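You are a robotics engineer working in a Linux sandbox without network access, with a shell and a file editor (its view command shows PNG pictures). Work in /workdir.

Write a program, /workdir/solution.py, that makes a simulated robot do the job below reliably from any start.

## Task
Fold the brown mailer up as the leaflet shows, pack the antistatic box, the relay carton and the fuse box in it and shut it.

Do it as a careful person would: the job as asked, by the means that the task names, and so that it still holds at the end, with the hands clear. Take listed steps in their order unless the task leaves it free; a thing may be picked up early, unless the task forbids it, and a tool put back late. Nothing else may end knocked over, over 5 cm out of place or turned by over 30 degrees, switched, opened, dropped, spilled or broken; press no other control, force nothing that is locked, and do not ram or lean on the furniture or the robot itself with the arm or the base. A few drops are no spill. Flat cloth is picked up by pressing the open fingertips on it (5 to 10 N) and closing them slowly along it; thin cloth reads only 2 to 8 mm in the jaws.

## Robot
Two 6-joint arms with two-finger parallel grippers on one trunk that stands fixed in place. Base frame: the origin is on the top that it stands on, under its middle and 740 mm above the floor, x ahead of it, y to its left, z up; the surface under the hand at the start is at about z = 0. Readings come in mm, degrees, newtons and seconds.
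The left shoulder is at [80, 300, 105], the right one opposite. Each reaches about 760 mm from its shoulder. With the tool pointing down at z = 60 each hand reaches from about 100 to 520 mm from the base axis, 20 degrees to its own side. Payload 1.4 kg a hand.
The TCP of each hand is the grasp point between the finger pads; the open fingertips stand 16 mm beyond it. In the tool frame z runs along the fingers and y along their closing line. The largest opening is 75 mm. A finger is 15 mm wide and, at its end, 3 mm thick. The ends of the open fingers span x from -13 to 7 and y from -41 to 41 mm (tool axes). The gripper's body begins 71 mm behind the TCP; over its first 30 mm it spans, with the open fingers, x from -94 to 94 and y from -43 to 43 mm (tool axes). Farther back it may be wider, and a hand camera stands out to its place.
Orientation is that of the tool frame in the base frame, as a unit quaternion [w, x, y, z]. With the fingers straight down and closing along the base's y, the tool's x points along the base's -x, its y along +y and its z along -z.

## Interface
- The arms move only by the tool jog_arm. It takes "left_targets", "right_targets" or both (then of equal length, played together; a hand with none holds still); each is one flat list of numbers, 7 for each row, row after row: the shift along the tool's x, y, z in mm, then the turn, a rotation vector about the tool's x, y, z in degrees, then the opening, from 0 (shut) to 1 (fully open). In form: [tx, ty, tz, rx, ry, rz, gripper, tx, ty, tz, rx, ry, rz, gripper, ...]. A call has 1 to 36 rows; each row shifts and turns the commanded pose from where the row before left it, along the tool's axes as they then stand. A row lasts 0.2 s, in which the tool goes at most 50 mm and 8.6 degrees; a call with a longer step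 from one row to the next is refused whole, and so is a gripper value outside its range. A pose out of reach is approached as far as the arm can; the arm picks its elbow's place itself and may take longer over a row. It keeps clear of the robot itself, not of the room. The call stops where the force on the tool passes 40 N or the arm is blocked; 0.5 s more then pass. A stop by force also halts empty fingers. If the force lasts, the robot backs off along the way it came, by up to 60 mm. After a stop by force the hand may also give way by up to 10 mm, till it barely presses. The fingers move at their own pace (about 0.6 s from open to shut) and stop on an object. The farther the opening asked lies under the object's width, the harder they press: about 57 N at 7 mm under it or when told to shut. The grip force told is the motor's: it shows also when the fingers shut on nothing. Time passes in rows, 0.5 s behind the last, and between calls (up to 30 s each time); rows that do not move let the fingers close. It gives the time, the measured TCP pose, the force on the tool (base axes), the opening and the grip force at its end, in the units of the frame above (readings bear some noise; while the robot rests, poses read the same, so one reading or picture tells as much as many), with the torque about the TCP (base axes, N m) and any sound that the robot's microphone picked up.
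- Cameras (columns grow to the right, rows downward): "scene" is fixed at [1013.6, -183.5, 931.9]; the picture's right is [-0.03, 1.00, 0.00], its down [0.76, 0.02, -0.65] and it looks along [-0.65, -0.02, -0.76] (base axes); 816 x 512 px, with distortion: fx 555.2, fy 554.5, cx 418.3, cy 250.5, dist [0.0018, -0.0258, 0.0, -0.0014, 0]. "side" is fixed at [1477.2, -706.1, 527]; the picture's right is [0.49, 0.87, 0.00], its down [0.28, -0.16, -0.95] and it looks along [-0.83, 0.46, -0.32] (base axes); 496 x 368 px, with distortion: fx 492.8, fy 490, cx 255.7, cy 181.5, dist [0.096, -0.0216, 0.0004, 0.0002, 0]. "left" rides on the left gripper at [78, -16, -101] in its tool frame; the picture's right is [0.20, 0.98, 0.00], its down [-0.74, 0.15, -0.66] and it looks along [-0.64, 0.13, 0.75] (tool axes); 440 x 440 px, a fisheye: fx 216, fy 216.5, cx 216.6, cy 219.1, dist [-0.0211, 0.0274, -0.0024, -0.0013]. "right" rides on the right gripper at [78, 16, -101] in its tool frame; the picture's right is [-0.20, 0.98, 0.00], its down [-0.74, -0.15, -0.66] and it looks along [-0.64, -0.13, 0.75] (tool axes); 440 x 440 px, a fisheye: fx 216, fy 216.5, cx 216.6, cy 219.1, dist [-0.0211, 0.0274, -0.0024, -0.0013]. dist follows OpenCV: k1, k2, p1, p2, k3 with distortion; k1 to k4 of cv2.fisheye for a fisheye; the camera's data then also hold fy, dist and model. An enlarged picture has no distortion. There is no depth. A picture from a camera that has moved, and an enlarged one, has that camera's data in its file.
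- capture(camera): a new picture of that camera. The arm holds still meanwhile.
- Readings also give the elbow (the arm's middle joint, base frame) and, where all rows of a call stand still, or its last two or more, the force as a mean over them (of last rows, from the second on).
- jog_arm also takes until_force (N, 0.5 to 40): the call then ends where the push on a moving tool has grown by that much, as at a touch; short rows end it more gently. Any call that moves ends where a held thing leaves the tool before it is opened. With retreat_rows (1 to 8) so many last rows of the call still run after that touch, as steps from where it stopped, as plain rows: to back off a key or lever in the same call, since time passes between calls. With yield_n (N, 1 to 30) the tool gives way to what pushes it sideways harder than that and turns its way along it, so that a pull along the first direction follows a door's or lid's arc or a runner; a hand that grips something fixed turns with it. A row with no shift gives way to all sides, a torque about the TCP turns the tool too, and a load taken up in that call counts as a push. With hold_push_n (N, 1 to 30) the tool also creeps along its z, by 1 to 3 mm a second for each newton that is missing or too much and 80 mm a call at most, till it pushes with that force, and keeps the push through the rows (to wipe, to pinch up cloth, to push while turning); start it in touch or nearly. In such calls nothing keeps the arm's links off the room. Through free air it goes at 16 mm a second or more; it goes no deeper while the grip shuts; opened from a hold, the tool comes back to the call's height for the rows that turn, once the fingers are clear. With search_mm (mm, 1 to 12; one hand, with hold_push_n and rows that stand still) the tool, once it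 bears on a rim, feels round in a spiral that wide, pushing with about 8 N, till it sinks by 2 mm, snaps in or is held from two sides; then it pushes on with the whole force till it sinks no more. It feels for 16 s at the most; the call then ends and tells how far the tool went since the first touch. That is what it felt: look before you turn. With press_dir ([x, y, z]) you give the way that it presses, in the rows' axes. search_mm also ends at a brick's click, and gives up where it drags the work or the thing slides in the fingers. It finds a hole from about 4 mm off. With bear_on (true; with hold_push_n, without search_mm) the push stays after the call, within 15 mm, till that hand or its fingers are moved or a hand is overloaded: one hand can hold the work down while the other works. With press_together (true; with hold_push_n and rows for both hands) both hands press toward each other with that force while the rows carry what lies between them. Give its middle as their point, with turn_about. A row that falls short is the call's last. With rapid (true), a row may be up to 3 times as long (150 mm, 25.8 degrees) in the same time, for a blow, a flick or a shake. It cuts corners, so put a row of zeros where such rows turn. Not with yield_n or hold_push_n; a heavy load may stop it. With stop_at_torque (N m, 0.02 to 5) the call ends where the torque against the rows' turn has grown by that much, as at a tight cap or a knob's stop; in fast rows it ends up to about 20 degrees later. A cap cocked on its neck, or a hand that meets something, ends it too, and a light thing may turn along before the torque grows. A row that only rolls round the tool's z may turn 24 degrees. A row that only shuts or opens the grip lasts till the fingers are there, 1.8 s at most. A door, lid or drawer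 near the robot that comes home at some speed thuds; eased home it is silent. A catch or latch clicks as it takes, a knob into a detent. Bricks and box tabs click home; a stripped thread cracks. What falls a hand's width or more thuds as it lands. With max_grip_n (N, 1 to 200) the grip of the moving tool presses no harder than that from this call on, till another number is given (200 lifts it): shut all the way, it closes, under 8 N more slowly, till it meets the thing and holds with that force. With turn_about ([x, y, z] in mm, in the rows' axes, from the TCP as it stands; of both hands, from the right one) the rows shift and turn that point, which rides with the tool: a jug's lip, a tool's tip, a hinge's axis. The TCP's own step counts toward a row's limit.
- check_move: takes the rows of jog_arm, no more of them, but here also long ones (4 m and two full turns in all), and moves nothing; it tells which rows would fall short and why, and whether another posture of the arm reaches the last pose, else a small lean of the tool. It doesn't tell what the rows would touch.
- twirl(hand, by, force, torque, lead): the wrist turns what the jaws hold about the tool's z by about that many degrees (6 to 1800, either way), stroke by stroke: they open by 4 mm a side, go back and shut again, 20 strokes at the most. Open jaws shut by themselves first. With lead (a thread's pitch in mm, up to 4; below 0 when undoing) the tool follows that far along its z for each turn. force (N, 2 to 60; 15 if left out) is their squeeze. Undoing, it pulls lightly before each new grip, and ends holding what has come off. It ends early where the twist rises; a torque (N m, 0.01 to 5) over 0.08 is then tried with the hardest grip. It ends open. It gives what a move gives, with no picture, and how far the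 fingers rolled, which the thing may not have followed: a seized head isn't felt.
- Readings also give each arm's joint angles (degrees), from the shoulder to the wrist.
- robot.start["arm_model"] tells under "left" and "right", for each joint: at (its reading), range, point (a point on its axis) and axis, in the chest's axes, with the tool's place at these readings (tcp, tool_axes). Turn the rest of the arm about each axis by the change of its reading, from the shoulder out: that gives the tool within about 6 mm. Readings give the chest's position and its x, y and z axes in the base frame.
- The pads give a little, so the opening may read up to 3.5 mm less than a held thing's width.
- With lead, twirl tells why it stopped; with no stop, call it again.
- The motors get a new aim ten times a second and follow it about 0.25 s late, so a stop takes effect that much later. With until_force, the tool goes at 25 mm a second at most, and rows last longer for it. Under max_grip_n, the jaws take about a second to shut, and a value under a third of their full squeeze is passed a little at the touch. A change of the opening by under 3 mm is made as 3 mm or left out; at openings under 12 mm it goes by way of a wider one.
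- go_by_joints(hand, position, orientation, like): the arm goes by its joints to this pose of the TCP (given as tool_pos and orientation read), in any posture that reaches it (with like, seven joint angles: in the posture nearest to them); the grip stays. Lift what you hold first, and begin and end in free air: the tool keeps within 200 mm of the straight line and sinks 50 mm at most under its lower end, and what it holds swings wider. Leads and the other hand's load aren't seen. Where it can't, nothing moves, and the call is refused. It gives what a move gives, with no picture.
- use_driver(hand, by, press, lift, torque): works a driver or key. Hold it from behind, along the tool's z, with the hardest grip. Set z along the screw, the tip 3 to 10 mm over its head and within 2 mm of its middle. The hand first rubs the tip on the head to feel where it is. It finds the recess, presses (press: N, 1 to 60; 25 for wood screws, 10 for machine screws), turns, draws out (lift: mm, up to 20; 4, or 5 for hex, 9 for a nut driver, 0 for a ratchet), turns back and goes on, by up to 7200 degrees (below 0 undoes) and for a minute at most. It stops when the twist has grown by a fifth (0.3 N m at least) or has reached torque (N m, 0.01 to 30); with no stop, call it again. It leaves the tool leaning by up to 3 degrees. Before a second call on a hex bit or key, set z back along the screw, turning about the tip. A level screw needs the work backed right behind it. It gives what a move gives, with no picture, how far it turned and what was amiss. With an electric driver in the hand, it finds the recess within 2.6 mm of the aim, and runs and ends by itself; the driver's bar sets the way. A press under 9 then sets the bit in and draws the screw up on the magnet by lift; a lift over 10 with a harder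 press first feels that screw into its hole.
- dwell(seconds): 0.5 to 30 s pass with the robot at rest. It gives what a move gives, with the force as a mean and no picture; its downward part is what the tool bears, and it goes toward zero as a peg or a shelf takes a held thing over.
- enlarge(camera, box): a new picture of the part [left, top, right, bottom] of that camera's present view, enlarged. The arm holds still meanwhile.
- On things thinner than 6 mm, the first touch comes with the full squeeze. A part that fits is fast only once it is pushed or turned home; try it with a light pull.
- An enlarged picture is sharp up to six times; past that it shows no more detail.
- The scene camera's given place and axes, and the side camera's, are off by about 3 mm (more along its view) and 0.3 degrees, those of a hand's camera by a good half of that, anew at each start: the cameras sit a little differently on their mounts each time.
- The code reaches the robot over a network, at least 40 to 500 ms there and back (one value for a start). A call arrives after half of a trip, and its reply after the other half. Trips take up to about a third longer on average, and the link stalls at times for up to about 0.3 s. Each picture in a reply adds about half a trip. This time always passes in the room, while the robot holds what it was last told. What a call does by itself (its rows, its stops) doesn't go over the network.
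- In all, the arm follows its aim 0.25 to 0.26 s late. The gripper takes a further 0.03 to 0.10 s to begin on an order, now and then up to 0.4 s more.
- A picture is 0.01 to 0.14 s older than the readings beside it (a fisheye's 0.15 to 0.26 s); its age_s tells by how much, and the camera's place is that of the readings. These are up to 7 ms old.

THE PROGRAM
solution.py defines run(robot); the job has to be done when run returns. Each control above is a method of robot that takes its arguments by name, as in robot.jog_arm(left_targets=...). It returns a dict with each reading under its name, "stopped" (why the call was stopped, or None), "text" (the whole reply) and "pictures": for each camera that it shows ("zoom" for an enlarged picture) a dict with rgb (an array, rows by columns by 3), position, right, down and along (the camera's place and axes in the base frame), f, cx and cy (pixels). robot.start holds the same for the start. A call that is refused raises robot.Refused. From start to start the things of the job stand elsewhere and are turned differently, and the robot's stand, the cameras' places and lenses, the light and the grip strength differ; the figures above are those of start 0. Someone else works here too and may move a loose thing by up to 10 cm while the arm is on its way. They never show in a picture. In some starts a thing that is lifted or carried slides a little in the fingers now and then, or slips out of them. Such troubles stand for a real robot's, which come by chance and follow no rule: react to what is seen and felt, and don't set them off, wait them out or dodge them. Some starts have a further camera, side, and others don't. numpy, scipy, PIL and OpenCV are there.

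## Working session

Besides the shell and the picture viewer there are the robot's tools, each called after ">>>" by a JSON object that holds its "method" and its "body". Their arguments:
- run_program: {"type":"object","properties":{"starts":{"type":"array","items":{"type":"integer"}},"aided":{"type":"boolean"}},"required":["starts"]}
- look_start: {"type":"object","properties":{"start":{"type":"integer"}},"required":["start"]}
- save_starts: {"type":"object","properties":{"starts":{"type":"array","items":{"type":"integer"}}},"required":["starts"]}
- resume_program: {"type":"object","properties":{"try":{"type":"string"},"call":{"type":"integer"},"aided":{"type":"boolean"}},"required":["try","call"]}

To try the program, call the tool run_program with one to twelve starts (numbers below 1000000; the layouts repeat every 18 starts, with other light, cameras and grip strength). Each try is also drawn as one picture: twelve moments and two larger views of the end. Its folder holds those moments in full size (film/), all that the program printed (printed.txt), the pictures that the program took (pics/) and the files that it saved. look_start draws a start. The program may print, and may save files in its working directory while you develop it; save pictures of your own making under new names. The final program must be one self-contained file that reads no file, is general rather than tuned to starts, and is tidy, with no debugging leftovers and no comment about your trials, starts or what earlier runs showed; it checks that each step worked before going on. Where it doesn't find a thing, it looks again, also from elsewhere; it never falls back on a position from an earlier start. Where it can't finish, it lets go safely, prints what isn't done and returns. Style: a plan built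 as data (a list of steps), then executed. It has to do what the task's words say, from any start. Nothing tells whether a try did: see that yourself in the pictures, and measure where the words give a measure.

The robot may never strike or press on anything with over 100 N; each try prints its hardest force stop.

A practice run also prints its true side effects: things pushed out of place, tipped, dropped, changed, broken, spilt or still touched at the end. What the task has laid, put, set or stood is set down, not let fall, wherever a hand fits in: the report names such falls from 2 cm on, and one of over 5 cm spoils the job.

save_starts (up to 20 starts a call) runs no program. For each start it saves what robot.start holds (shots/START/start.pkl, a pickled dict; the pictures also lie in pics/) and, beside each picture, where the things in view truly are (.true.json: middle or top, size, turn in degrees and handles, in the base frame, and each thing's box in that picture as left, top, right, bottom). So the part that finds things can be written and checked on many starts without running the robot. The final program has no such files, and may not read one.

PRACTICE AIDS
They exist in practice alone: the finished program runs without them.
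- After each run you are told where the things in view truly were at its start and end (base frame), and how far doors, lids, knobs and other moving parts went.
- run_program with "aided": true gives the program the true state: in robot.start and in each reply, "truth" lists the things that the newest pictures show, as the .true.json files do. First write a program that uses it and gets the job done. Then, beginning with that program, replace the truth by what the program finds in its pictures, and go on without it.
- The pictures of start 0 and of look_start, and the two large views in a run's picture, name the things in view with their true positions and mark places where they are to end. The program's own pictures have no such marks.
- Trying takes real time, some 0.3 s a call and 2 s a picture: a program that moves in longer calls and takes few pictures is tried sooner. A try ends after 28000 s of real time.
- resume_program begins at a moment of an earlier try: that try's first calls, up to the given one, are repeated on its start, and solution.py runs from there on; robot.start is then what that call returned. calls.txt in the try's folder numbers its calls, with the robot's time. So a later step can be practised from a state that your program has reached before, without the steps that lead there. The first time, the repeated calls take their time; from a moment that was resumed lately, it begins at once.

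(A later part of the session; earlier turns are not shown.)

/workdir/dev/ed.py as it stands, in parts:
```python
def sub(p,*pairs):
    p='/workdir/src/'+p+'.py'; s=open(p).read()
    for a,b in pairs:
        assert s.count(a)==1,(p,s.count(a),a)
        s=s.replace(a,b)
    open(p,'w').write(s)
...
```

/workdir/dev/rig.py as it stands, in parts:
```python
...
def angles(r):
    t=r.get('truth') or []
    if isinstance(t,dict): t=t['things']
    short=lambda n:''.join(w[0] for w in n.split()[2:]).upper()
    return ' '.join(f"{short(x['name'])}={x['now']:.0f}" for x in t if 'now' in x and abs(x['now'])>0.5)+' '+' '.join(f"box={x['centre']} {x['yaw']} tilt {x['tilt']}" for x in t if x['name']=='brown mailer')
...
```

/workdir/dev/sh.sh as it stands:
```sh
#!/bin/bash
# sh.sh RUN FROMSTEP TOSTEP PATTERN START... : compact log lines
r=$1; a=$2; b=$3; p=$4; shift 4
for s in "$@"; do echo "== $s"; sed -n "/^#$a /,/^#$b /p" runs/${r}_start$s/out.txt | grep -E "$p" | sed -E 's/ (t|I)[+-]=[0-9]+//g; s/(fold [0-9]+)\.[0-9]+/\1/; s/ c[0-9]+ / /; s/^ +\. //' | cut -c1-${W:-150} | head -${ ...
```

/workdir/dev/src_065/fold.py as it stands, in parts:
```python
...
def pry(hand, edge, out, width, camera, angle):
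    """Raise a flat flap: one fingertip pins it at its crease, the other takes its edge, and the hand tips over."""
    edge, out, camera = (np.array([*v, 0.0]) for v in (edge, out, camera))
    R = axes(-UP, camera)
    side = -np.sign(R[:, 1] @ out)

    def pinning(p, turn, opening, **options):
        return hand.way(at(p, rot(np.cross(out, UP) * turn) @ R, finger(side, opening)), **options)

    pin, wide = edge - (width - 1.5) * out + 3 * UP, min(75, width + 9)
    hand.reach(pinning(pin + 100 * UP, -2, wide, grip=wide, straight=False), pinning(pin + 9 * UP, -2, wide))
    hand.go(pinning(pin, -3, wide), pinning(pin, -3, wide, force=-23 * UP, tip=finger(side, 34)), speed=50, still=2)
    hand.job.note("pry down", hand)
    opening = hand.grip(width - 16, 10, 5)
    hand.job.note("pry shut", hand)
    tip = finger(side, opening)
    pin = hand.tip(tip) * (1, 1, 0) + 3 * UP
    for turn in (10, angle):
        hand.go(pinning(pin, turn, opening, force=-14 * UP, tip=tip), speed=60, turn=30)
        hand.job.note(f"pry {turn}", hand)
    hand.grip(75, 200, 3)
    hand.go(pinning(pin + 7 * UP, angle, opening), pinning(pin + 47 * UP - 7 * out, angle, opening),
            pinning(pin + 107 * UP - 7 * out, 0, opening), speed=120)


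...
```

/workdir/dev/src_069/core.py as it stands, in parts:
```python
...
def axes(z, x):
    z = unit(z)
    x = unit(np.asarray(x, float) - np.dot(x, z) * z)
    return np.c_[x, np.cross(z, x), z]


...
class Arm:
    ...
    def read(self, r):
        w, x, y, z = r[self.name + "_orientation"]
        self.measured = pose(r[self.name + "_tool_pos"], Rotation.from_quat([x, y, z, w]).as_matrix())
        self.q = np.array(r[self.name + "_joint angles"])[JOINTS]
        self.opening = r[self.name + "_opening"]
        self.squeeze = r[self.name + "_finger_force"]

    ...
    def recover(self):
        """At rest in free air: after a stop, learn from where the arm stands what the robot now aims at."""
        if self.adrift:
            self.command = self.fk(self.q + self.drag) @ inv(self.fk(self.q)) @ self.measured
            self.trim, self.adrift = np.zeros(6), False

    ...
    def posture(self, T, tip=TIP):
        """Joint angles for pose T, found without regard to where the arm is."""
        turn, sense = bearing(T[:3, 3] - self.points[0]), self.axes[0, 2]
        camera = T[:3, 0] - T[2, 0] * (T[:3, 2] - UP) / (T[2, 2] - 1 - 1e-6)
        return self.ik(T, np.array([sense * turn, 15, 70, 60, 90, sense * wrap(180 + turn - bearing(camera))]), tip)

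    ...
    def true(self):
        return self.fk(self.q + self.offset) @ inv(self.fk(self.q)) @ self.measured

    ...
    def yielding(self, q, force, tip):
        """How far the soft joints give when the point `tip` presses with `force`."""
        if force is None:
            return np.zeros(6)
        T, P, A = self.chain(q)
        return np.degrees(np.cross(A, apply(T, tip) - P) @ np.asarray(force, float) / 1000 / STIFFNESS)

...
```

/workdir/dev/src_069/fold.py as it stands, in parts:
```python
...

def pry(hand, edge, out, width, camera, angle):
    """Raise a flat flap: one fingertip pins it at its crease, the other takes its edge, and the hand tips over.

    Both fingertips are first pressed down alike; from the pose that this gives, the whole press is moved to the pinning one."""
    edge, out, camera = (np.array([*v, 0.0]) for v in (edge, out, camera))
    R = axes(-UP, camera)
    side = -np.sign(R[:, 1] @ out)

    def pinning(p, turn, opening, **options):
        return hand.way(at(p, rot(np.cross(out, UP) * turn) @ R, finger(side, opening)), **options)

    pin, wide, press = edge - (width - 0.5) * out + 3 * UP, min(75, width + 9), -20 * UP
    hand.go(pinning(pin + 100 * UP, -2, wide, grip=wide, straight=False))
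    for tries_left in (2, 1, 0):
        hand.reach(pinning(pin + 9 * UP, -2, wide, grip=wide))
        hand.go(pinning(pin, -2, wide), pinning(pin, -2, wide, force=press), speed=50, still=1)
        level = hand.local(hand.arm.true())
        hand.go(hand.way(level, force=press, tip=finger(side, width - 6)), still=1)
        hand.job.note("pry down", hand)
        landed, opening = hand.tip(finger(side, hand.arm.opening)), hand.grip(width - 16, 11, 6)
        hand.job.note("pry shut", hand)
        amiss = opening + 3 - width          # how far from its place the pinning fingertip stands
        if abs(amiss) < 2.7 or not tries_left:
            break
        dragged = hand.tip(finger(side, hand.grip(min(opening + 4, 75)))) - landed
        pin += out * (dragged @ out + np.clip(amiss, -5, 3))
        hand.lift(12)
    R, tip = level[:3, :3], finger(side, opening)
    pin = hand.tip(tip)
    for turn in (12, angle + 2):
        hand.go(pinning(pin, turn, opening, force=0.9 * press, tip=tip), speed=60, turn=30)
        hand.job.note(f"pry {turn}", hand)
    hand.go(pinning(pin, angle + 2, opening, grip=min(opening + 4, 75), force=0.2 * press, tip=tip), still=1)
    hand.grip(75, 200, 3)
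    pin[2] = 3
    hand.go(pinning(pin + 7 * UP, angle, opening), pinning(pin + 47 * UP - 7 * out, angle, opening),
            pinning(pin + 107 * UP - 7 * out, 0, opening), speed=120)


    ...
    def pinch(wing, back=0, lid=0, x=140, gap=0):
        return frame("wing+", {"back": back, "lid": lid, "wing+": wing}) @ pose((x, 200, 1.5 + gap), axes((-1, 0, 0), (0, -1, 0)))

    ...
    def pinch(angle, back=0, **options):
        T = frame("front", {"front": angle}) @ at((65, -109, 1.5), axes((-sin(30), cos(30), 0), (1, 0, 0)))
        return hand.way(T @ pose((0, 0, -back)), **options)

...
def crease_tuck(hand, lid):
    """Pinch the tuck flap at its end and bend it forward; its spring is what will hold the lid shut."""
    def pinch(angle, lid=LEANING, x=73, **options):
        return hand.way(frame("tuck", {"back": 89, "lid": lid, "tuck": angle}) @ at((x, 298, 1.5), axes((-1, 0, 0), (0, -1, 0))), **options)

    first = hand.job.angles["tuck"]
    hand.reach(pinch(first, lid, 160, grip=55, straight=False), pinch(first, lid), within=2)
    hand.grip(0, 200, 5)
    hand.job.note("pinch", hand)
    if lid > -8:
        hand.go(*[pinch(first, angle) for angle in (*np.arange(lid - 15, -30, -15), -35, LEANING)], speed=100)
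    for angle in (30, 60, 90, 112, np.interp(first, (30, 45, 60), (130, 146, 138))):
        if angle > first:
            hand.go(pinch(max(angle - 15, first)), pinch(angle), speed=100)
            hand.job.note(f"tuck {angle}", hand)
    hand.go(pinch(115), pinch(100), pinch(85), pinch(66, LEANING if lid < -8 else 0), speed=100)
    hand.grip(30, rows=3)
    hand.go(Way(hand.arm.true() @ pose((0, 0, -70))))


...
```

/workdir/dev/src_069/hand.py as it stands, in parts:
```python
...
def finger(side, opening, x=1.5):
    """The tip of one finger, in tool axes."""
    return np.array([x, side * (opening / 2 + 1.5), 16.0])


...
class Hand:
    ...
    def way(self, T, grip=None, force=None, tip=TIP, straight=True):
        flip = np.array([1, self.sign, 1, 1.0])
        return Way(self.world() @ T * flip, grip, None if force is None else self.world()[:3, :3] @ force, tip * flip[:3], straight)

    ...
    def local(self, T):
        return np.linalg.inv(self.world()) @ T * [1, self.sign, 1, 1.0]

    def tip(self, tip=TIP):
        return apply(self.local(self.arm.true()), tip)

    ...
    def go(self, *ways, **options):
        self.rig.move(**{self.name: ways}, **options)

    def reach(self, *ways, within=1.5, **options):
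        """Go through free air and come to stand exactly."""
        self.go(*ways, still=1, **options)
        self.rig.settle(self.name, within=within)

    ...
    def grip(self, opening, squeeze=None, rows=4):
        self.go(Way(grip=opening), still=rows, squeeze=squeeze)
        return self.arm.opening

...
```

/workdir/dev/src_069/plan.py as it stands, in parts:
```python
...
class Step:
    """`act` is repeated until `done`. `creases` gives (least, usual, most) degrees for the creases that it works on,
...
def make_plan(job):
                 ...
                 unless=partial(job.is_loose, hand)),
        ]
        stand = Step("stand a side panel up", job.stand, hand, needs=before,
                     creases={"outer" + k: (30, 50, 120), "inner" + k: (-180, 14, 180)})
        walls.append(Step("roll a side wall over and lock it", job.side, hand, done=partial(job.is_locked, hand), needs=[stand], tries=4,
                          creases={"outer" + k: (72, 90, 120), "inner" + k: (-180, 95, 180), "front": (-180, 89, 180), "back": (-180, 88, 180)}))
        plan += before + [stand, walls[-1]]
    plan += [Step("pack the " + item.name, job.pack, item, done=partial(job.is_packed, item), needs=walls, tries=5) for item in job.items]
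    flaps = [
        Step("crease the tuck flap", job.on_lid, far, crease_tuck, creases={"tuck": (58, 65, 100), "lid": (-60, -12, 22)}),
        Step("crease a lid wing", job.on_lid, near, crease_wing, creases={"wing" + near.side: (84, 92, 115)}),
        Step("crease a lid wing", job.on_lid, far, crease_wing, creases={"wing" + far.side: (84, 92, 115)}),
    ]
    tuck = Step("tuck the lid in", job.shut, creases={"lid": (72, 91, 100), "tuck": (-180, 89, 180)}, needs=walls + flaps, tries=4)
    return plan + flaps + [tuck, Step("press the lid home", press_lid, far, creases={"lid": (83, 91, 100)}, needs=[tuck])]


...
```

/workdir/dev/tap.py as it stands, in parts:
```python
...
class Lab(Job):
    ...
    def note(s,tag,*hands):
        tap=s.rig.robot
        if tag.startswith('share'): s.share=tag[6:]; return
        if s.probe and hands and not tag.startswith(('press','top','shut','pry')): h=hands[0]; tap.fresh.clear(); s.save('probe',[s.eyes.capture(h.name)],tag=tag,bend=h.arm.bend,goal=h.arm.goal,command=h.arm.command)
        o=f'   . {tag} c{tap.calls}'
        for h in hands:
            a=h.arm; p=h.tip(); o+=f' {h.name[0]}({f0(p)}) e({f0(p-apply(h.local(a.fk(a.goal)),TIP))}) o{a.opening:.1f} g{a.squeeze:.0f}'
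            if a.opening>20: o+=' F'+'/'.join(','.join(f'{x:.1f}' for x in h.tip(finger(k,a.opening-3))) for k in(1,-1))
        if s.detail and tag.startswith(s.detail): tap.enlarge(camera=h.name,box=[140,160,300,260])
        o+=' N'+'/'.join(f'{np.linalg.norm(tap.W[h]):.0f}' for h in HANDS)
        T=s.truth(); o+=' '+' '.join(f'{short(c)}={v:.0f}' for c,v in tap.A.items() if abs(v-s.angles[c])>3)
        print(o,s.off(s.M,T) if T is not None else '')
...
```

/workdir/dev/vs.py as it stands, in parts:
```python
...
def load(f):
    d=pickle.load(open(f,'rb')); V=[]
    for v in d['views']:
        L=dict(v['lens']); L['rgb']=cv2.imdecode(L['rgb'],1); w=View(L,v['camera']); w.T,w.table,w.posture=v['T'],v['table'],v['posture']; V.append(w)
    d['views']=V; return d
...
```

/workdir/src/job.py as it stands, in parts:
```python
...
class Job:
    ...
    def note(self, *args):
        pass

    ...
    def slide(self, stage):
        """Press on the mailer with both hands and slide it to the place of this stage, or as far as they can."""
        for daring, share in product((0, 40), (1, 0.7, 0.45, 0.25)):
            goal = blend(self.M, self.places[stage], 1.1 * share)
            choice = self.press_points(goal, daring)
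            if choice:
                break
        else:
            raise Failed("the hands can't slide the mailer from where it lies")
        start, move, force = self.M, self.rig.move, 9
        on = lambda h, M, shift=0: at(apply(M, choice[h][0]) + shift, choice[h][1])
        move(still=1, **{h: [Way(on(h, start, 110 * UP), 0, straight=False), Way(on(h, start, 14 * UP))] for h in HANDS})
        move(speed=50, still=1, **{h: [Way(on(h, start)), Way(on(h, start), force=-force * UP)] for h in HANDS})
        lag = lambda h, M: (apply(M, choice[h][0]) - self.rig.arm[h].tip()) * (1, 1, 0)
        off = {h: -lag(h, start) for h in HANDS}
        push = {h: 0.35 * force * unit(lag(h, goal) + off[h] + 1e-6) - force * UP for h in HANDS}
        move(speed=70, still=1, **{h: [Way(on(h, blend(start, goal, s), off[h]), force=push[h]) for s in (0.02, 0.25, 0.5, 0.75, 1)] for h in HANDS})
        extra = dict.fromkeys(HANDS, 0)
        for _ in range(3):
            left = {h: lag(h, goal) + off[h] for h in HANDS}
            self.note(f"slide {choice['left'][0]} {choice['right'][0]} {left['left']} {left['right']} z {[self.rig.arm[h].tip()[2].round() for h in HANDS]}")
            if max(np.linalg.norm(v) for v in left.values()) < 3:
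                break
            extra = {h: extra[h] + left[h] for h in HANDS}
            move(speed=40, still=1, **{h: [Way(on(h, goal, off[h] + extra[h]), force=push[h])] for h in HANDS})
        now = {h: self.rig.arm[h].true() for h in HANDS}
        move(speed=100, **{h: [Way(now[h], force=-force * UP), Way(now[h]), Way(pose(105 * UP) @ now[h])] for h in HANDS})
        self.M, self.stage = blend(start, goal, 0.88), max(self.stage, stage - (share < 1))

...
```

```bash
cd /workdir; for s in 54 55 56 58 59 60 61 63 66 67; do echo "== $s"; grep -E '^   \. (down [lr]?c|down c|top)|click' runs/069_start$s/out.txt | sed -E 's/ c[0-9]+ / /; s/^ +\. //; s/ (F|B|L|O[+-]|BE[+-]|FE[+-]|W[+-]|T)=-?[0-9]+//g' | cut -c1-100; done
```

```text
== 54
  NOTE heard: click, click
down l(105,-9,17) e(-0,-3,5) o9.1 g15 N19/15 I+=100 t+=80 (-1.1,2.0,-0.5)
  NOTE heard: click, click
down r(107,-9,14) e(2,-3,2) o9.1 g15 N18/19 I-=100 t-=80 I+=99 t+=80 (1.1,1.4,0.7)
== 55
  NOTE heard: click, click
down r(106,-9,13) e(0,-3,1) o9.0 g19 N15/23 t-=81 I-=100 (0.0,-0.2,0.5)
  NOTE heard: click, click
down l(108,-9,13) e(3,-3,1) o9.0 g18 N22/21 t+=82 t-=81 I+=98 I-=99 (0.2,-0.6,0.3)
== 56
  NOTE heard: click, click
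down r(105,-10,15) e(-1,-4,3) o9.1 g20 N15/19 t-=80 I-=100 (1.5,3.4,-0.2)
  NOTE heard: click, click
down l(106,-8,14) e(0,-2,2) o9.1 g21 N20/18 t+=80 I+=100 t-=80 I-=99 (-0.8,2.8,-0.7)
== 58
  NOTE heard: click, click
down l(106,-9,14) e(1,-3,2) o9.1 g14 N18/15 t+=80 I+=100 (-3.5,-0.5,0.6)
  NOTE heard: click, click
down r(105,-11,17) e(-1,-5,5) o9.1 g14 N19/19 I-=100 t-=80 t+=80 I+=99 (0.0,0.1,0.9)
== 59
  NOTE heard: click, click
down l(105,-5,14) e(-0,1,2) o9.2 g14 N15/15 t+=80 I+=100 (-2.0,3.4,-0.2)
  NOTE heard: click, click
down r(106,-8,14) e(0,-2,2) o9.0 g18 N20/20 t-=80 I-=100 t+=80 I+=99 (0.3,1.5,-0.1)
== 60
down r(104,-9,15) e(-1,-3,3) o9.0 g14 N13/15 I-=100 t-=80 (2.5,0.7,0.2)
  NOTE heard: click, click
  NOTE heard: click, click
down l(104,-11,18) e(-2,-5,6) o9.0 g14 N16/20 t+=80 I+=100 I-=99 t-=80 (0.2,0.7,-0.5)
== 61
  NOTE heard: click, click
down r(106,-6,15) e(0,-0,3) o9.0 g22 N14/26 t-=80 I-=100 (2.9,1.0,-0.8)
  NOTE heard: click, click
down l(102,-10,14) e(-4,-4,2) o9.0 g22 N26/19 t+=81 t-=80 I+=99 I-=99 (1.4,-0.2,0.1)
== 63
  NOTE heard: click, click
down l(104,-9,18) e(-1,-3,6) o9.0 g16 N21/16 t+=81 I+=100 (-0.3,2.0,-0.3)
  NOTE heard: click, click
down r(105,-9,16) e(-1,-3,4) o9.0 g15 N18/23 I-=100 t-=80 t+=80 I+=99 (1.0,1.8,-0.1)
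== 66
  NOTE heard: click, click
down r(105,-9,15) e(-1,-3,3) o9.0 g19 N15/24 t-=80 I-=100 (0.5,3.7,-0.2)
  NOTE heard: click, click
down l(108,-9,14) e(3,-3,2) o8.8 g24 N25/17 t-=80 I-=99 t+=80 I+=100 (-0.9,0.9,-0.6)
== 67
  NOTE heard: click, click
down l(107,-9,14) e(1,-3,2) o9.0 g18 N20/16 t+=80 I+=100 (0.5,0.7,-0.8)
  NOTE heard: click, click
down r(104,-10,11) e(-2,-4,-1) o9.0 g18 N20/20 I-=100 t-=80 t+=80 I+=100 (0.3,1.0,0.4)
```

```bash
cd /workdir; W=200 N=90 dev/sh.sh 069 25 26 '.' 58 | sed -E 's/ (F|O[+-]|BE[+-]|FE[+-])=-?[0-9]+//g'
```

```text
== 58
#25 tuck the lid in t=1041
rim r(94,-38,69) e(2,-0,-4) o36.0 g0 F94.3,-56.3,69.0/94.3,-20.3,69.1 N2/17 T=62 (-0.4,2.9,0.5)
pinch l(73,84,221) e(-0,-0,2) o2.1 g51 N1/17 (-0.4,2.9,0.5)
tuck 60 l(73,79,220) e(0,-0,2) o2.1 g50 N3/18 (-0.4,2.9,0.5)
tuck 90 l(73,68,206) e(0,-2,3) o2.1 g52 N1/18 T=88 (-0.4,2.9,0.5)
tuck 112 l(72,64,196) e(-1,-5,6) o2.1 g51 N5/16 L=-11 T=104 (-1.4,3.9,1.5)
tuck 139.13857607083875 l(69,49,185) e(-4,-25,10) o2.4 g52 N11/17 L=11 T=105 (-0.2,18.9,7.5)
 look38 0.86 t=1077 M=(360,-39,94) moved(4.1,9.7,3.6) err(0.3,-2.2,0.1) L=-3[-3] T=51[55]
rim r(94,-38,69) e(2,0,-4) o36.0 g0 F94.3,-55.6,68.5/94.6,-19.6,68.6 N1/17 T=55 (-0.3,2.2,-0.1)
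pinch l(73,52,223) e(-0,-0,1) o2.1 g52 N1/17 (-0.3,2.2,-0.1)
tuck 60 l(74,76,222) e(1,-3,3) o2.1 g51 N2/17 L=-12 T=56 (-0.3,2.2,-0.1)
tuck 90 l(74,67,206) e(1,-3,3) o2.1 g51 N4/17 L=-11 T=86 (-0.3,2.2,0.9)
tuck 112 l(74,63,196) e(1,-6,6) o2.1 g51 N4/18 L=-8 T=104 (-0.2,3.2,0.9)
tuck 142.74307313964246 l(69,50,184) e(-4,-26,11) o2.4 g51 N11/17 L=13 T=106 (-0.0,19.3,7.9)
 look39 0.87 t=1118 M=(353,-35,96) moved(5.0,6.5,1.6) err(-0.3,-2.4,-0.3) L=3[3] T=60[61]
rim r(95,-47,68) e(3,-1,-4) o17.5 g0 N2/18 (0.3,2.4,0.3)
lid l(-0,2,176) e(-2,-2,3) o74.5 g1 F0.0,-28.6,198.1/-0.3,32.0,154.8 N2/17 L=23 (-0.7,2.5,0.3)
fold 60 l(-1,9,181) e(-4,-1,3) o65.8 g0 F-1.2,-16.9,201.5/-1.5,35.0,161.0 N2/18 L=21 T=64 (0.3,2.4,0.3)
fold 76 l(2,8,174) e(-1,-2,1) o59.8 g1 F1.5,-17.9,189.2/1.6,33.9,159.2 N2/18 L=22 T=80 (0.3,2.4,0.3)
fold 89 l(2,6,172) e(-1,-3,1) o52.8 g1 F1.5,-18.3,181.9/1.5,30.9,162.9 N3/17 L=24 T=88 (0.3,2.4,0.3)
fold 103 l(1,5,172) e(-2,-5,3) o43.0 g0 F0.9,-16.0,176.4/0.5,26.3,168.5 N5/18 L=24 T=98 (0.3,2.4,0.3)
fold 117 l(1,4,172) e(-1,-8,6) o34.3 g1 F1.5,-13.5,172.5/1.1,20.8,171.4 N4/17 L=25 T=108 (0.3,2.4,0.3)
fold 120 l(1,6,171) e(-1,-7,6) o29.4 g1 F0.9,-8.9,171.2/0.6,20.5,171.6 N6/17 L=25 T=115 (0.3,2.4,0.3)
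lid 33 l(0,-7,161) e(-2,-4,6) o26.9 g2 F0.4,-19.8,158.5/0.5,6.6,163.5 N6/17 L=34 T=120 (0.3,2.4,0.3)
lid 43 l(1,-20,147) e(-2,-4,6) o26.9 g3 F0.5,-32.6,142.8/0.6,-7.4,152.1 N5/17 L=43 T=120 (0.3,2.4,0.3)
lid 52 l(3,-27,129) e(0,-1,1) o27.3 g5 F2.5,-38.9,122.2/2.6,-15.5,136.1 N4/1 L=55 T=118 (2.2,11.2,0.3)
lid 61 l(3,-34,113) e(1,1,1) o27.3 g4 F2.7,-44.1,104.1/2.8,-23.3,121.7 N3/1 L=64 T=118 (2.3,12.2,0.3)
lid 70 l(3,-37,97) e(1,3,1) o27.3 g3 F3.4,-45.5,86.7/3.4,-27.7,107.4 N2/2 L=72 T=118 (2.5,14.2,0.3)
open 38 l(2,-38,99) e(-0,7,3) o38.1 g1 F2.1,-53.3,87.4/2.4,-22.7,110.1 N2/1 L=71 T=103 (2.8,17.2,1.3)
open 52 l(3,-42,98) e(0,11,-0) o52.5 g0 F2.4,-66.4,88.4/2.7,-17.8,108.3 N3/1 L=71 T=102 (1.8,17.3,1.3)
open 70 l(1,-56,107) e(-0,6,-1) o70.3 g0 F1.2,-90.8,105.8/1.7,-20.5,107.6 N2/2 L=72 T=102 (1.8,17.3,1.3)
down 90 l(5,-57,88) e(3,5,-6) o70.3 g0 F5.4,-92.6,87.5/5.0,-22.3,88.6 N2/1 L=83 T=96 (1.8,17.3,1.3)
down 80 l(3,-62,84) e(1,-0,-0) o70.3 g0 F2.8,-97.4,84.5/2.5,-27.1,84.4 N3/1 L=85 T=94 (1.8,17.3,1.3)
down 71 l(2,-62,74) e(0,0,-2) o70.3 g0 F2.2,-96.8,73.9/2.1,-26.5,74.0 N2/2 L=91 T=89 (1.8,17.3,1.3)
 look40 0.89 t=1172 M=(337,-34,97) moved(2.8,16.0,0.5) err(1.0,-1.4,-0.8) L=86[91] T=89[89]
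#26 press the lid home t=1172
```

```bash
cd /workdir; export OMP_NUM_THREADS=1 OPENBLAS_NUM_THREADS=1; cat > /tmp/a.py <<'E'
import sys; sys.path.insert(0,'/workdir/dev')
from tap import *
for s in (62,57,61,54,55):
    j=pickle.load(open(f'/workdir/runs/069_start{s}/step06.pkl','rb'))
    hand=j.near; a=hand.arm
    edge,out,camera=(np.array([*v,0.]) for v in ((60,-134),(0,-1),(1,0))); width=67.4
    R=axes(-UP,camera); side=-np.sign(R[:,1]@out)
    pin=edge-(width-.5)*out+3*UP
    for turn in(-2,37):
        w=hand.way(at(pin,rot(np.cross(out,UP)*turn)@R,finger(side,75)),force=-20*UP,tip=finger(side,61))
        q=a.posture(w.T); b=a.yielding(q,w.force,w.tip)
        print(s,hand.name,turn,'q',q,'bend',b,'off',a.offset,'cmd',q+b-a.offset)
print(a.limits.T); print(a.axes)
E
python3 /tmp/a.py; grep -n -B3 -A3 'out of reach' runs/069_start62/out.txt | head -30 | cut -c1-260; sed -n '/^1[4-9][0-9] /p' runs/069_start62/calls.txt | head -3
```

```text
62 right -2 q [ 36.3  39.4  76.   66.2  88.9 -56.5] bend [ 0.   5.1  2.7 -6.8 -1.9 -0.2] off [-0.2  0.3  0.5 -0.9 -1.7 -0.8] cmd [ 36.5  44.2  78.2  60.3  88.7 -55.9]
62 right 37 q [ 48.   13.6 119.7  18.8 115.3 -51.2] bend [ 0.   4.9  4.   7.1 -9.3  3.1] off [-0.2  0.3  0.5 -0.9 -1.7 -0.8] cmd [ 48.2  18.2 123.2  26.8 107.7 -47.2]
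57 left -2 q [ 36.2  38.8  77.1  65.8  88.9 -55.4] bend [ 0.   5.   2.7 -6.8 -1.8 -0.2] off [-1.5  0.9 -0.3  0.  -2.1 -1.9] cmd [ 37.6  42.9  80.1  58.9  89.2 -53.7]
57 left 37 q [ 48.3  13.5 119.7  19.5 116.  -49.7] bend [ 0.   4.9  4.   6.7 -9.4  3.1] off [-1.5  0.9 -0.3  0.  -2.1 -1.9] cmd [ 49.7  17.4 124.   26.1 108.7 -44.7]
61 left -2 q [ 36.1  39.   76.8  65.9  88.9 -55.7] bend [ 0.   5.1  2.7 -6.8 -1.8 -0.2] off [-1.1  1.3 -0.2  1.7 -0.3  1.6] cmd [ 37.2  42.8  79.7  57.4  87.4 -57.5]
61 left 37 q [ 48.1  13.5 119.7  19.3 115.8 -50.1] bend [ 0.   4.9  4.   6.8 -9.4  3.1] off [-1.1  1.3 -0.2  1.7 -0.3  1.6] cmd [ 49.2  17.2 123.9  24.4 106.7 -48.6]
54 right -2 q [ 36.5  39.2  76.5  66.   88.9 -55.2] bend [ 0.   5.1  2.7 -6.8 -1.8 -0.2] off [ 0.8 -0.3  0.3 -1.6  1.8  1.7] cmd [ 35.8  44.5  78.8  60.8  85.3 -57.1]
54 right 37 q [ 48.7  13.9 119.2  19.7 116.1 -49.5] bend [ 0.   4.9  4.   6.7 -9.4  3.1] off [ 0.8 -0.3  0.3 -1.6  1.8  1.7] cmd [ 47.9  19.  122.8  28.  104.8 -48.1]
55 left -2 q [ 36.8  39.4  76.   66.2  88.9 -55.4] bend [ 0.   5.1  2.7 -6.8 -1.8 -0.2] off [ 1.  -0.6  0.1 -5.9  1.   2.8] cmd [ 35.8  45.2  78.6  65.2  86.  -58.4]
55 left 37 q [ 48.8  14.  119.   19.6 116.  -49.8] bend [ 0.   4.9  4.   6.7 -9.4  3.1] off [ 1.  -0.6  0.1 -5.9  1.   2.8] cmd [ 47.9  19.6 122.9  32.2 105.5 -49.5]
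[[-148.  -88.    2.  -88.    2. -118.]
 [ 173.  118.  175.   88.  178.  118.]]
[[ 0.  0. -1.]
 [ 0.  1.  0.]
 [ 0.  1.  0.]
 [ 0.  1.  0.]
 [ 1. -0. -0.]
 [ 0.  0.  1.]]
46-#6 pry up the front wall c167 t=321
47-   . pry down c174 r(58,-106,-5) e(-0,-1,-0) o73.9 g0 F58.6,-142.6,-6.1/56.6,-68.8,-3.1 N1/18  (-0.1,1.6,-0.3)
48-   . pry shut c175 r(57,-108,-5) e(-1,-3,-1) o53.1 g12 F57.8,-134.7,-5.9/56.7,-81.7,-3.9 N0/20  (-0.4,-3.4,0.7)
49:  NOTE c176 right hand out of reach, approached as far as the arm can: row 1 (row 1: the arm can't take that pose from this posture; short by 0.0 mm and 3.0 degrees)
50-   . pry down c184 r(65,-112,-5) e(1,-1,0) o75.0 g0 F65.9,-149.9,-5.7/64.9,-74.9,-4.3 N0/23  (-1.3,-1.3,-0.3)
51-   . pry shut c185 r(66,-108,-5) e(1,3,0) o56.7 g14 F66.5,-136.5,-6.1/65.4,-79.8,-4.3 N1/22  (-1.5,-4.3,-0.3)
52-   . pry down c194 r(64,-110,-5) e(1,-1,-0) o75.0 g0 F64.8,-147.9,-5.7/64.1,-72.9,-4.5 N1/23  (-2.2,-0.3,-1.3)
--
56- look10 0.84 t=393 M=(305,-39,92) moved(-4.7,-8.7,-0.4) err(-0.2,-2.6,-0.1) F=0[0]
57-   . pry down c212 r(59,-106,-4) e(-0,-1,-0) o74.1 g0 F59.4,-143.2,-5.8/58.6,-69.1,-2.6 N1/19  (0.2,2.6,0.1)
58-   . pry shut c213 r(59,-108,-4) e(-0,-3,-0) o52.9 g8 F58.9,-134.6,-5.4/58.5,-81.7,-3.5 N1/19  (-0.1,-2.4,0.1)
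59:  NOTE c214 right hand out of reach, approached as far as the arm can: row 1 (row 1: the arm can't take that pose from this posture; short by 0.0 mm and 3.0 degrees)
60-   . pry down c222 r(67,-115,-4) e(1,-2,1) o75.0 g0 F66.8,-152.2,-3.9/66.7,-77.2,-3.8 N1/23  (-2.9,0.8,-0.9)
61-   . pry shut c223 r(67,-107,-5) e(2,6,0) o53.5 g10 F67.5,-133.6,-5.5/67.2,-80.1,-4.0 N1/23  (-3.0,-1.2,-0.9)
62-   . pry down c232 r(64,-106,-4) e(1,-1,1) o75.0 g1 F64.4,-143.3,-4.0/64.0,-68.3,-3.5 N1/21  (-4.7,4.9,-1.9)
63-   . pry shut c233 r(65,-100,-4) e(1,5,0) o56.7 g14 F64.9,-128.0,-5.3/64.5,-71.3,-3.6 N1/20  (-4.8,2.9,-1.9)
64-   . pry 12 c234 r(64,-96,3) e(-0,3,1) o50.8 g0 F64.4,-121.2,7.7/64.0,-71.3,-1.8 N1/21  (-4.9,1.9,-0.9)
65-   . pry 37 c235 r(64,-88,14) e(-1,6,-0) o50.4 g0 F63.7,-108.9,28.2/64.2,-67.9,-1.1 N1/24  (-4.9,1.9,-0.9)
66:  NOTE c237 right hand out of reach, approached as far as the arm can: row 1 (row 1: the arm can't take that pose from this posture; short by 0.0 mm and 4.0 degrees)
67- look11 0.83 t=462 M=(308,-46,91) moved(-7.1,-2.8,-1.0) err(-1.1,-3.7,-0.1) F=0[0]
68-   . pry down c250 r(60,-105,-2) e(-1,-0,-0) o74.5 g0 F60.5,-142.4,-3.8/59.0,-67.9,-0.6 N1/18 W+=6 (1.1,3.7,0.1)
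69-   . pry shut c251 r(59,-108,-3) e(-1,-3,-1) o52.1 g1 F59.9,-133.9,-3.9/59.0,-81.9,-2.0 N1/18 W+=6 (0.9,-1.3,1.1)
70:  NOTE c252 right hand out of reach, approached as far as the arm can: row 1 (row 1: the arm can't take that pose from this posture; short by 0.0 mm and 3.0 degrees)
71-   . pry down c260 r(63,-113,-3) e(1,-1,0) o75.0 g1 F64.3,-150.5,-3.3/62.7,-75.5,-2.6 N1/20 W+=6 (-0.0,1.8,0.1)
72-   . pry shut c261 r(64,-107,-3) e(1,6,-0) o55.0 g6 F64.4,-134.4,-3.9/63.1,-79.4,-2.5 N1/20 W+=6 (-1.1,-1.2,0.1)
73-   . pry down c269 r(58,-103,-3) e(0,-1,0) o75.0 g0 F58.8,-140.5,-3.3/58.0,-65.5,-2.5 N1/22 W+=6 (-2.0,2.8,-0.9)
--
89- look14 0.82 t=623 M=(296,-34,92) moved(-1.5,-5.1,1.5) err(-0.8,-1.1,0.1)
90-   . pry down c334 r(58,-105,-5) e(-0,-1,-0) o73.9 g0 F58.8,-142.0,-6.1/57.9,-68.2,-3.4 N1/19 T=0 W+=6 (0.8,1.1,-0.1)
91-   . pry shut c335 r(58,-106,-5) e(-0,-2,-1) o60.1 g10 F58.3,-136.4,-5.8/57.8,-76.4,-3.9 N1/19 T=0 W+=6 (0.6,-4.9,-0.1)
140 269.6 s jog_arm
141 272.0 s jog_arm
142 274.2 s jog_arm
```

```bash
cd /workdir; cat dev/ed.py; cat > /tmp/e.py <<'E'
import sys; sys.path.insert(0,'/workdir/dev')
from ed import *
s=open('/workdir/src/fold.py').read()
a=s.index('def pry('); b=s.index('    R, tip = level[:3, :3], finger(side, opening)')
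s=s[:a]+'''def pry(hand, edge, out, width, camera, angle):
    """Raise a flat flap: one fingertip pins it at its crease, the other takes its edge, and the hand tips over.

    Both fingertips are first pressed down alike; from the pose that this gives, the whole press is moved to the pinning one.
    If that one then stands off the crease, the hand rests on the other and sets it down anew."""
    edge, out, camera = (np.array([*v, 0.0]) for v in (edge, out, camera))
    R = axes(-UP, camera)
    side = -np.sign(R[:, 1] @ out)

    def pinning(p, turn, opening, which=side, **options):
        return hand.way(at(p, rot(np.cross(out, UP) * turn) @ R, finger(which, opening)), **options)

    pin, wide, press = edge - (width - 0.5) * out + 3 * UP, min(75, width + 9), -20 * UP
    hand.reach(pinning(pin + 100 * UP, -2, wide, grip=wide, straight=False), pinning(pin + 9 * UP, -2, wide))
    hand.go(pinning(pin, -2, wide), pinning(pin, -2, wide, force=press), speed=50, still=1)
    for tries_left in (2, 1, 0):
        for _ in range(2):           # twice, since play in the wrist takes up part of the first
            level = hand.local(hand.arm.true())
            hand.go(hand.way(level, force=press, tip=finger(side, width - 6)), still=1)
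            hand.job.note("pry down", hand)
        R, opening = level[:3, :3], hand.grip(width - 16, 11, 6)
        hand.job.note("pry shut", hand)
        amiss = opening + 3 - width
        if abs(amiss) < 2.2 or not tries_left:
            break
        opening = hand.grip(min(opening + 4, 75))
        foot, wider = hand.tip(finger(-side, opening)), min(opening - amiss, 75)
        resting = lambda turn, opening: pinning(foot, turn, opening, -side, grip=opening, force=0.6 * press, tip=finger(-side, opening))
        hand.go(resting(0, hand.arm.grip), resting(-6, hand.arm.grip), speed=50, still=1)
        hand.job.note("pry rest", hand)
        hand.go(resting(-6, wider), speed=50, still=3)
        hand.job.note("pry step", hand)
        hand.go(pinning(foot, 0, wider, -side, force=press), speed=50, still=1)
'''+s[b:].replace('    R, tip = level[:3, :3], finger(side, opening)\n','    tip = finger(side, opening)\n',1)
open('/workdir/src/fold.py','w').write(s)
sub('core',('''        for _ in range(3):
            off = [h for h in hands if''','''        for h in hands:
            self.arm[h].recover()
        for _ in range(3):
            off = [h for h in hands if'''))
sub('fold',('''    first = hand.job.angles["tuck"]
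    hand.reach(pinch(first, lid, 160''','''    first = hand.job.angles["tuck"]
    hindered = max(hand.job.angles["wing+"], hand.job.angles["wing-"]) > 60         # creased wings stand in its way
    hand.reach(pinch(first, lid, 160'''),
('''    for angle in (30, 60, 90, 112, np.interp(first, (30, 45, 60), (130, 146, 138))):
''','''    for angle in (30, 60, 90, 112, 115 if hindered else np.interp(first, (30, 45, 60), (130, 146, 138))):
'''))
sub('plan',('''    flaps = [
        Step("crease the tuck flap", job.on_lid, far, crease_tuck, creases={"tuck": (58, 65, 100), "lid": (-60, -12, 22)}),
        Step("crease a lid wing", job.on_lid, near, crease_wing, creases={"wing" + near.side: (84, 92, 115)}),
        Step("crease a lid wing", job.on_lid, far, crease_wing, creases={"wing" + far.side: (84, 92, 115)}),
    ]
    tuck = Step("tuck the lid in", job.shut, creases={"lid": (72, 91, 100), "tuck": (-180, 89, 180)}, needs=walls + flaps, tries=4)
    return plan + flaps + [tuck, Step("press the lid home", press_lid, far, creases={"lid": (83, 91, 100)}, needs=[tuck])]
''','''    flap = lambda least: Step("crease the tuck flap", job.on_lid, far, crease_tuck, creases={"tuck": (least, 65, 100), "lid": (-60, -12, 22)})
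    wings = [Step("crease a lid wing", job.on_lid, hand, crease_wing, creases={"wing" + hand.side: (84, 92, 115)}) for hand in (near, far)]
    tuck = Step("tuck the lid in", job.shut, creases={"lid": (72, 91, 100), "tuck": (-180, 89, 180)}, needs=[*walls, flap(45), *wings], tries=4)
    return plan + [flap(58), *wings, tuck, Step("press the lid home", press_lid, far, creases={"lid": (83, 91, 100)}, needs=[tuck])]
'''))
E
python3 /tmp/e.py; sed -n 1,50p src/fold.py | tail -22;  W=200 N=90 dev/sh.sh 069 22 26 'look|tuck 1' 58 66 | sed -E 's/ (F|O[+-]|BE[+-]|FE[+-])=-?[0-9]+//g'
```

```text
def sub(p,*pairs):
    p='/workdir/src/'+p+'.py'; s=open(p).read()
    for a,b in pairs:
        assert s.count(a)==1,(p,s.count(a),a)
        s=s.replace(a,b)
    open(p,'w').write(s)
def block(p,first,after,text):
    p='/workdir/src/'+p+'.py'; s=open(p).read(); a=s.index(first); b=s.index(after,a+1) if after else len(s)
    open(p,'w').write(s[:a]+text+s[b:])
            hand.job.note("pry down", hand)
        R, opening = level[:3, :3], hand.grip(width - 16, 11, 6)
        hand.job.note("pry shut", hand)
        amiss = opening + 3 - width
        if abs(amiss) < 2.2 or not tries_left:
            break
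        opening = hand.grip(min(opening + 4, 75))
        foot, wider = hand.tip(finger(-side, opening)), min(opening - amiss, 75)
        resting = lambda turn, opening: pinning(foot, turn, opening, -side, grip=opening, force=0.6 * press, tip=finger(-side, opening))
        hand.go(resting(0, hand.arm.grip), resting(-6, hand.arm.grip), speed=50, still=1)
        hand.job.note("pry rest", hand)
        hand.go(resting(-6, wider), speed=50, still=3)
        hand.job.note("pry step", hand)
        hand.go(pinning(foot, 0, wider, -side, force=press), speed=50, still=1)
    tip = finger(side, opening)
    pin = hand.tip(tip)
    for turn in (12, angle + 2):
        hand.go(pinning(pin, turn, opening, force=0.9 * press, tip=tip), speed=60, turn=30)
        hand.job.note(f"pry {turn}", hand)
    hand.go(pinning(pin, angle + 2, opening, grip=min(opening + 4, 75), force=0.2 * press, tip=tip), still=1)
    hand.grip(75, 200, 3)
    pin[2] = 3
== 58
tuck 112 l(74,59,194) e(1,-10,4) o2.1 g51 N3/17 W-=0 W+=6 L=-10 T=104 (-1.4,3.4,1.7)
tuck 130.0 l(73,63,183) e(-0,-9,4) o2.1 g51 N2/17 W-=0 W+=6 L=-10 T=123 (-1.4,3.4,1.7)
 look35 0.89 t=936 M=(369,-42,91) moved(-0.3,2.0,1.0) err(0.0,-1.4,-0.8) L=-16[-14] T=59[62]
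 look36 0.88 t=988 M=(369,-42,91) moved(-0.1,-0.6,-0.0) err(-0.0,-2.0,0.2) W-=92[91]
 look37 0.87 t=1041 M=(369,-43,91) moved(-0.6,0.0,0.3) err(0.3,-2.9,-0.5) W+=92[92]
tuck 112 l(72,64,196) e(-1,-5,6) o2.1 g51 N5/16 L=-11 T=104 (-1.4,3.9,1.5)
tuck 139.13857607083875 l(69,49,185) e(-4,-25,10) o2.4 g52 N11/17 L=11 T=105 (-0.2,18.9,7.5)
 look38 0.86 t=1077 M=(360,-39,94) moved(4.1,9.7,3.6) err(0.3,-2.2,0.1) L=-3[-3] T=51[55]
tuck 112 l(74,63,196) e(1,-6,6) o2.1 g51 N4/18 L=-8 T=104 (-0.2,3.2,0.9)
tuck 142.74307313964246 l(69,50,184) e(-4,-26,11) o2.4 g51 N11/17 L=13 T=106 (-0.0,19.3,7.9)
 look39 0.87 t=1118 M=(353,-35,96) moved(5.0,6.5,1.6) err(-0.3,-2.4,-0.3) L=3[3] T=60[61]
 look40 0.89 t=1172 M=(337,-34,97) moved(2.8,16.0,0.5) err(1.0,-1.4,-0.8) L=86[91] T=89[89]
== 66
tuck 112 r(73,61,197) e(0,-8,7) o2.2 g53 N17/2 L=-8 T=102 (2.2,2.9,-1.1)
tuck 130.0 r(72,63,188) e(-1,-9,8) o2.2 g54 N16/4 L=-8 T=119 (2.2,2.9,-1.1)
 look34 0.81 t=944 M=(364,32,90) moved(0.4,1.6,-0.2) err(-1.8,-1.4,-0.1) L=-17[-16] T=58[61]
 look35 0.82 t=996 M=(364,34,90) moved(2.3,-0.5,-0.1) err(0.5,-1.8,-0.2) W+=94[93]
 look36 0.84 t=1047 M=(365,33,91) moved(-1.6,-0.3,0.7) err(-0.1,-1.2,0.6) W-=93[95]
tuck 112 r(74,67,196) e(1,-2,6) o2.2 g53 N18/5 L=-13 T=105 (0.1,2.2,-0.6)
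tuck 139.38464690308044 r(71,53,188) e(-2,-22,14) o2.2 g53 N17/8 L=9 T=106 (0.5,15.2,-6.6)
 look37 0.84 t=1084 M=(352,31,86) moved(-1.7,12.2,-4.9) err(-0.1,-1.0,-0.3) L=-1[-1] T=53[53]
tuck 112 r(73,61,196) e(0,-8,6) o2.2 g53 N18/3 L=-9 T=105 (0.1,1.0,0.3)
tuck 141.7559045612543 r(69,49,186) e(-4,-26,13) o2.4 g53 N16/9 L=10 T=107 (1.4,13.1,-5.7)
 look38 0.84 t=1122 M=(347,29,84) moved(-2.2,5.6,-1.7) err(0.1,-1.2,-0.0) L=0[0] T=59[59]
 look39 0.89 t=1182 M=(353,30,83) moved(1.3,-6.1,-1.3) err(-1.9,-2.7,0.7) L=87[91] T=86[89]
```

```bash
cd /workdir; export OMP_NUM_THREADS=1 OPENBLAS_NUM_THREADS=1; cat > /tmp/e.py <<'E'
import sys; sys.path.insert(0,'/workdir/dev')
from ed import *
sub('fold',('resting(0, hand.arm.grip), resting(-6, hand.arm.grip)','resting(0, opening), resting(-6, opening)'),
('''    hindered = max(hand.job.angles["wing+"], hand.job.angles["wing-"]) > 60         # creased wings stand in its way
''','''    hindered = max(hand.job.angles["wing+"], hand.job.angles["wing-"]) > 60         # creased wings stand in its way
    last = 106 if hindered else np.interp(first, (30, 45, 60), (130, 146, 138))
'''),
('''(30, 60, 90, 112, 115 if hindered else np.interp(first, (30, 45, 60), (130, 146, 138))):''','''(30, 60, 90, min(last, 112), last):'''),
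('hand.go(pinch(115), pinch(100)','hand.go(pinch(min(last, 115)), pinch(100)'))
E
python3 /tmp/e.py; (python3 dev/sim.py 1 99 99 2>&1 | tail -8) & (python3 dev/sim.py 4 99 99 2>&1 | tail -8); wait; cat dev/sim.py | head -60
```

```text
"""offline: perfect arms and perfect sight; reports clearances with the detailed hull model"""
import sys,time,copy; sys.path[:0]=['/workdir/src']; sys.path.append('/workdir/dev')
from plan import *; import gt, model
np.set_printoptions(suppress=True,precision=1,linewidth=200)
OLD=lambda A:{k.replace('front ear','fear').replace('back ear','bear'):v for k,v in A.items()}
LOW=[]
class Fake:
    class Refused(Exception): pass
    def __init__(s,n): s.start=gt.start(n); s.t=0; s.width=2
    def jog_arm(s,**kw):
        r=dict(stopped=None,text='')
        for h in HANDS:
            if h+'_targets' in kw:
                R=np.reshape(kw[h+'_targets'],(-1,7)); n=len(R)
                if np.linalg.norm(R[:,:3],axis=1).max()>50 or np.linalg.norm(R[:,3:6],axis=1).max()>8.6: print('  ROW TOO LONG',np.linalg.norm(R[:,:3],axis=1).max(),np.linalg.norm(R[:,3:6],axis=1).max())
            a=s.job.rig.arm[h]; q=a.goal-a.offset; T=a.fk(q); x,y,z,w=Rotation.from_matrix(T[:3,:3]).as_quat()
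            r.update({h+'_tool_pos':list(T[:3,3]),h+'_orientation':[w,x,y,z],h+'_joint angles':list(np.insert(q,2,0)),h+'_opening':max(a.grip,s.width),h+'_finger_force':14})
        s.t+=0.2*n+0.6; return r
class Sim(Job):
    def __init__(s,n,report=True,jitter=0):
        f=Fake(n); f.job=s; Job.__init__(s,f); s.n=n; s.packing=False; s.report=report; s.trace={h:[] for h in HANDS}; s.count=0; s.tag=''; s.jit=jitter
        for h in HANDS:
            def row(q,bend,grip,a=s.rig.arm[h],h=h): s.trace[h].append((q,grip)); return Arm.row(a,q,bend,grip)
            s.rig.arm[h].row=row
        s.rig.move=s.move; s.eyes.capture=lambda c:s.v; s.eyes.enlarge=lambda *a:None; s.eyes.calibrate=lambda v,M:s.M
        s.v=s.eyes.view('scene',f.start['pictures']['scene']); s.T=gt.truth(n)
    def spot(s,item,views,z=0,near=None):
        if item.T is None: x,y,z,a=s.T[item.name]; item.T=place(x+s.jit*np.random.randn(),y+s.jit*np.random.randn(),a)
        return True
    def side(s,h): Job.side(s,h); s.locks[h.side]=2
    def pick(s,item,*a): s.rig.robot.width=item.size[1]; Job.pick(s,item,*a)
    def put(s,*a): Job.put(s,*a); s.rig.robot.width=2
    def measure(s,views,expected): s.angles.update(expected); return True
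    def look(s,expected=None): s.angles.update(expected or {}); Job.look(s,expected)
    def note(s,tag,*a):
        s.tag=tag; w=tag.split(); k=a[0].side if a else ''
        if w[0]=='tuck': s.angles['tuck']=min(65,float(w[1]))
        if w[0]=='start': s.angles['wing'+k]=35
        if w[0]=='pinch' and s.stage==2: s.angles['lid']=-15
        if w[0]=='wing': s.angles['wing'+k]=min(90,int(w[1])+30)
        if w[0]=='front' and w[1]!='ear': s.angles['front']=min(90,int(w[1])+5)
        if w[1:2]==['ear']: s.angles[w[0]+' ear'+k]=min(77,int(w[2])+10)
        if w[0]=='back' and w[1]!='ear': s.angles.update(back=int(w[1]),lid=int(w[2]))
        if w[0]=='lid' and len(w)>1: s.angles['lid']=int(w[1])
        if w[0]=='wall': s.angles['front']=90
        if w[0]=='raise' and not is_rolled(s.angles,'-' if k=='+' else '+'): s.angles['front']=68
        if w[0]=='raise': s.angles['outer'+k]=50
        if w[0]=='in': s.rig.robot.width=8.5
        if w[0]=='again': s.angles.update({'outer'+k:90,'top'+k:80,'inner'+k:100})
    def move(s,**kw):
        for h in HANDS: s.trace[h].clear()
        Rig.move(s.rig,**kw); s.count+=1
        if not s.report or s.M is None: return
        A=s.rig.arm; n=max(map(len,s.trace.values())); I=sorted({*range(0,n,2),n-1}); P={h:{i:model.parts(h,*(s.trace[h][i] if s.trace[h] else (A[h].goal,A[h].grip))) for i in I} for h in HANDS}
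        for h in HANDS:
            if h not in kw: continue
            LOW.extend((s.stage,*p,s.count) for i in I for nm,H,T in P[h][i] if nm not in('foot','upper') for p in model.tf(T,H.P) if p[2]<27 and s.stage>=0 and not s.packing)
            free=any(not w.straight for w in kw[h]); o=[]; other=P['left' if h=='right' else 'right']; shape=OLD(s.angles)
            for name,fn,lim in(('card',lambda i:model.card(P[h][i],s.M,shape,skip=('tipP','tipM')),8 if free else 0),('floor',lambda i:model.floor(P[h][i]),10),('own',lambda i:model.own(P[h][i]),25),('other',lambda i:model.gap(P[h][i],other[i]+model.MAST),22)):
                v,i=min((fn(i),i) for i in I)
```

```bash
cd /workdir; rm -rf dev/src_070; cp -r src dev/src_070; cat solution.py; df -h /workdir | tail -1; du -sh runs
```

```text
import sys; sys.path.insert(0,'/workdir/dev')
from tap import *
def run(robot): go(robot,aid=False)
/dev/vda        252G   11G   71G  13% /
8.8G	runs
```

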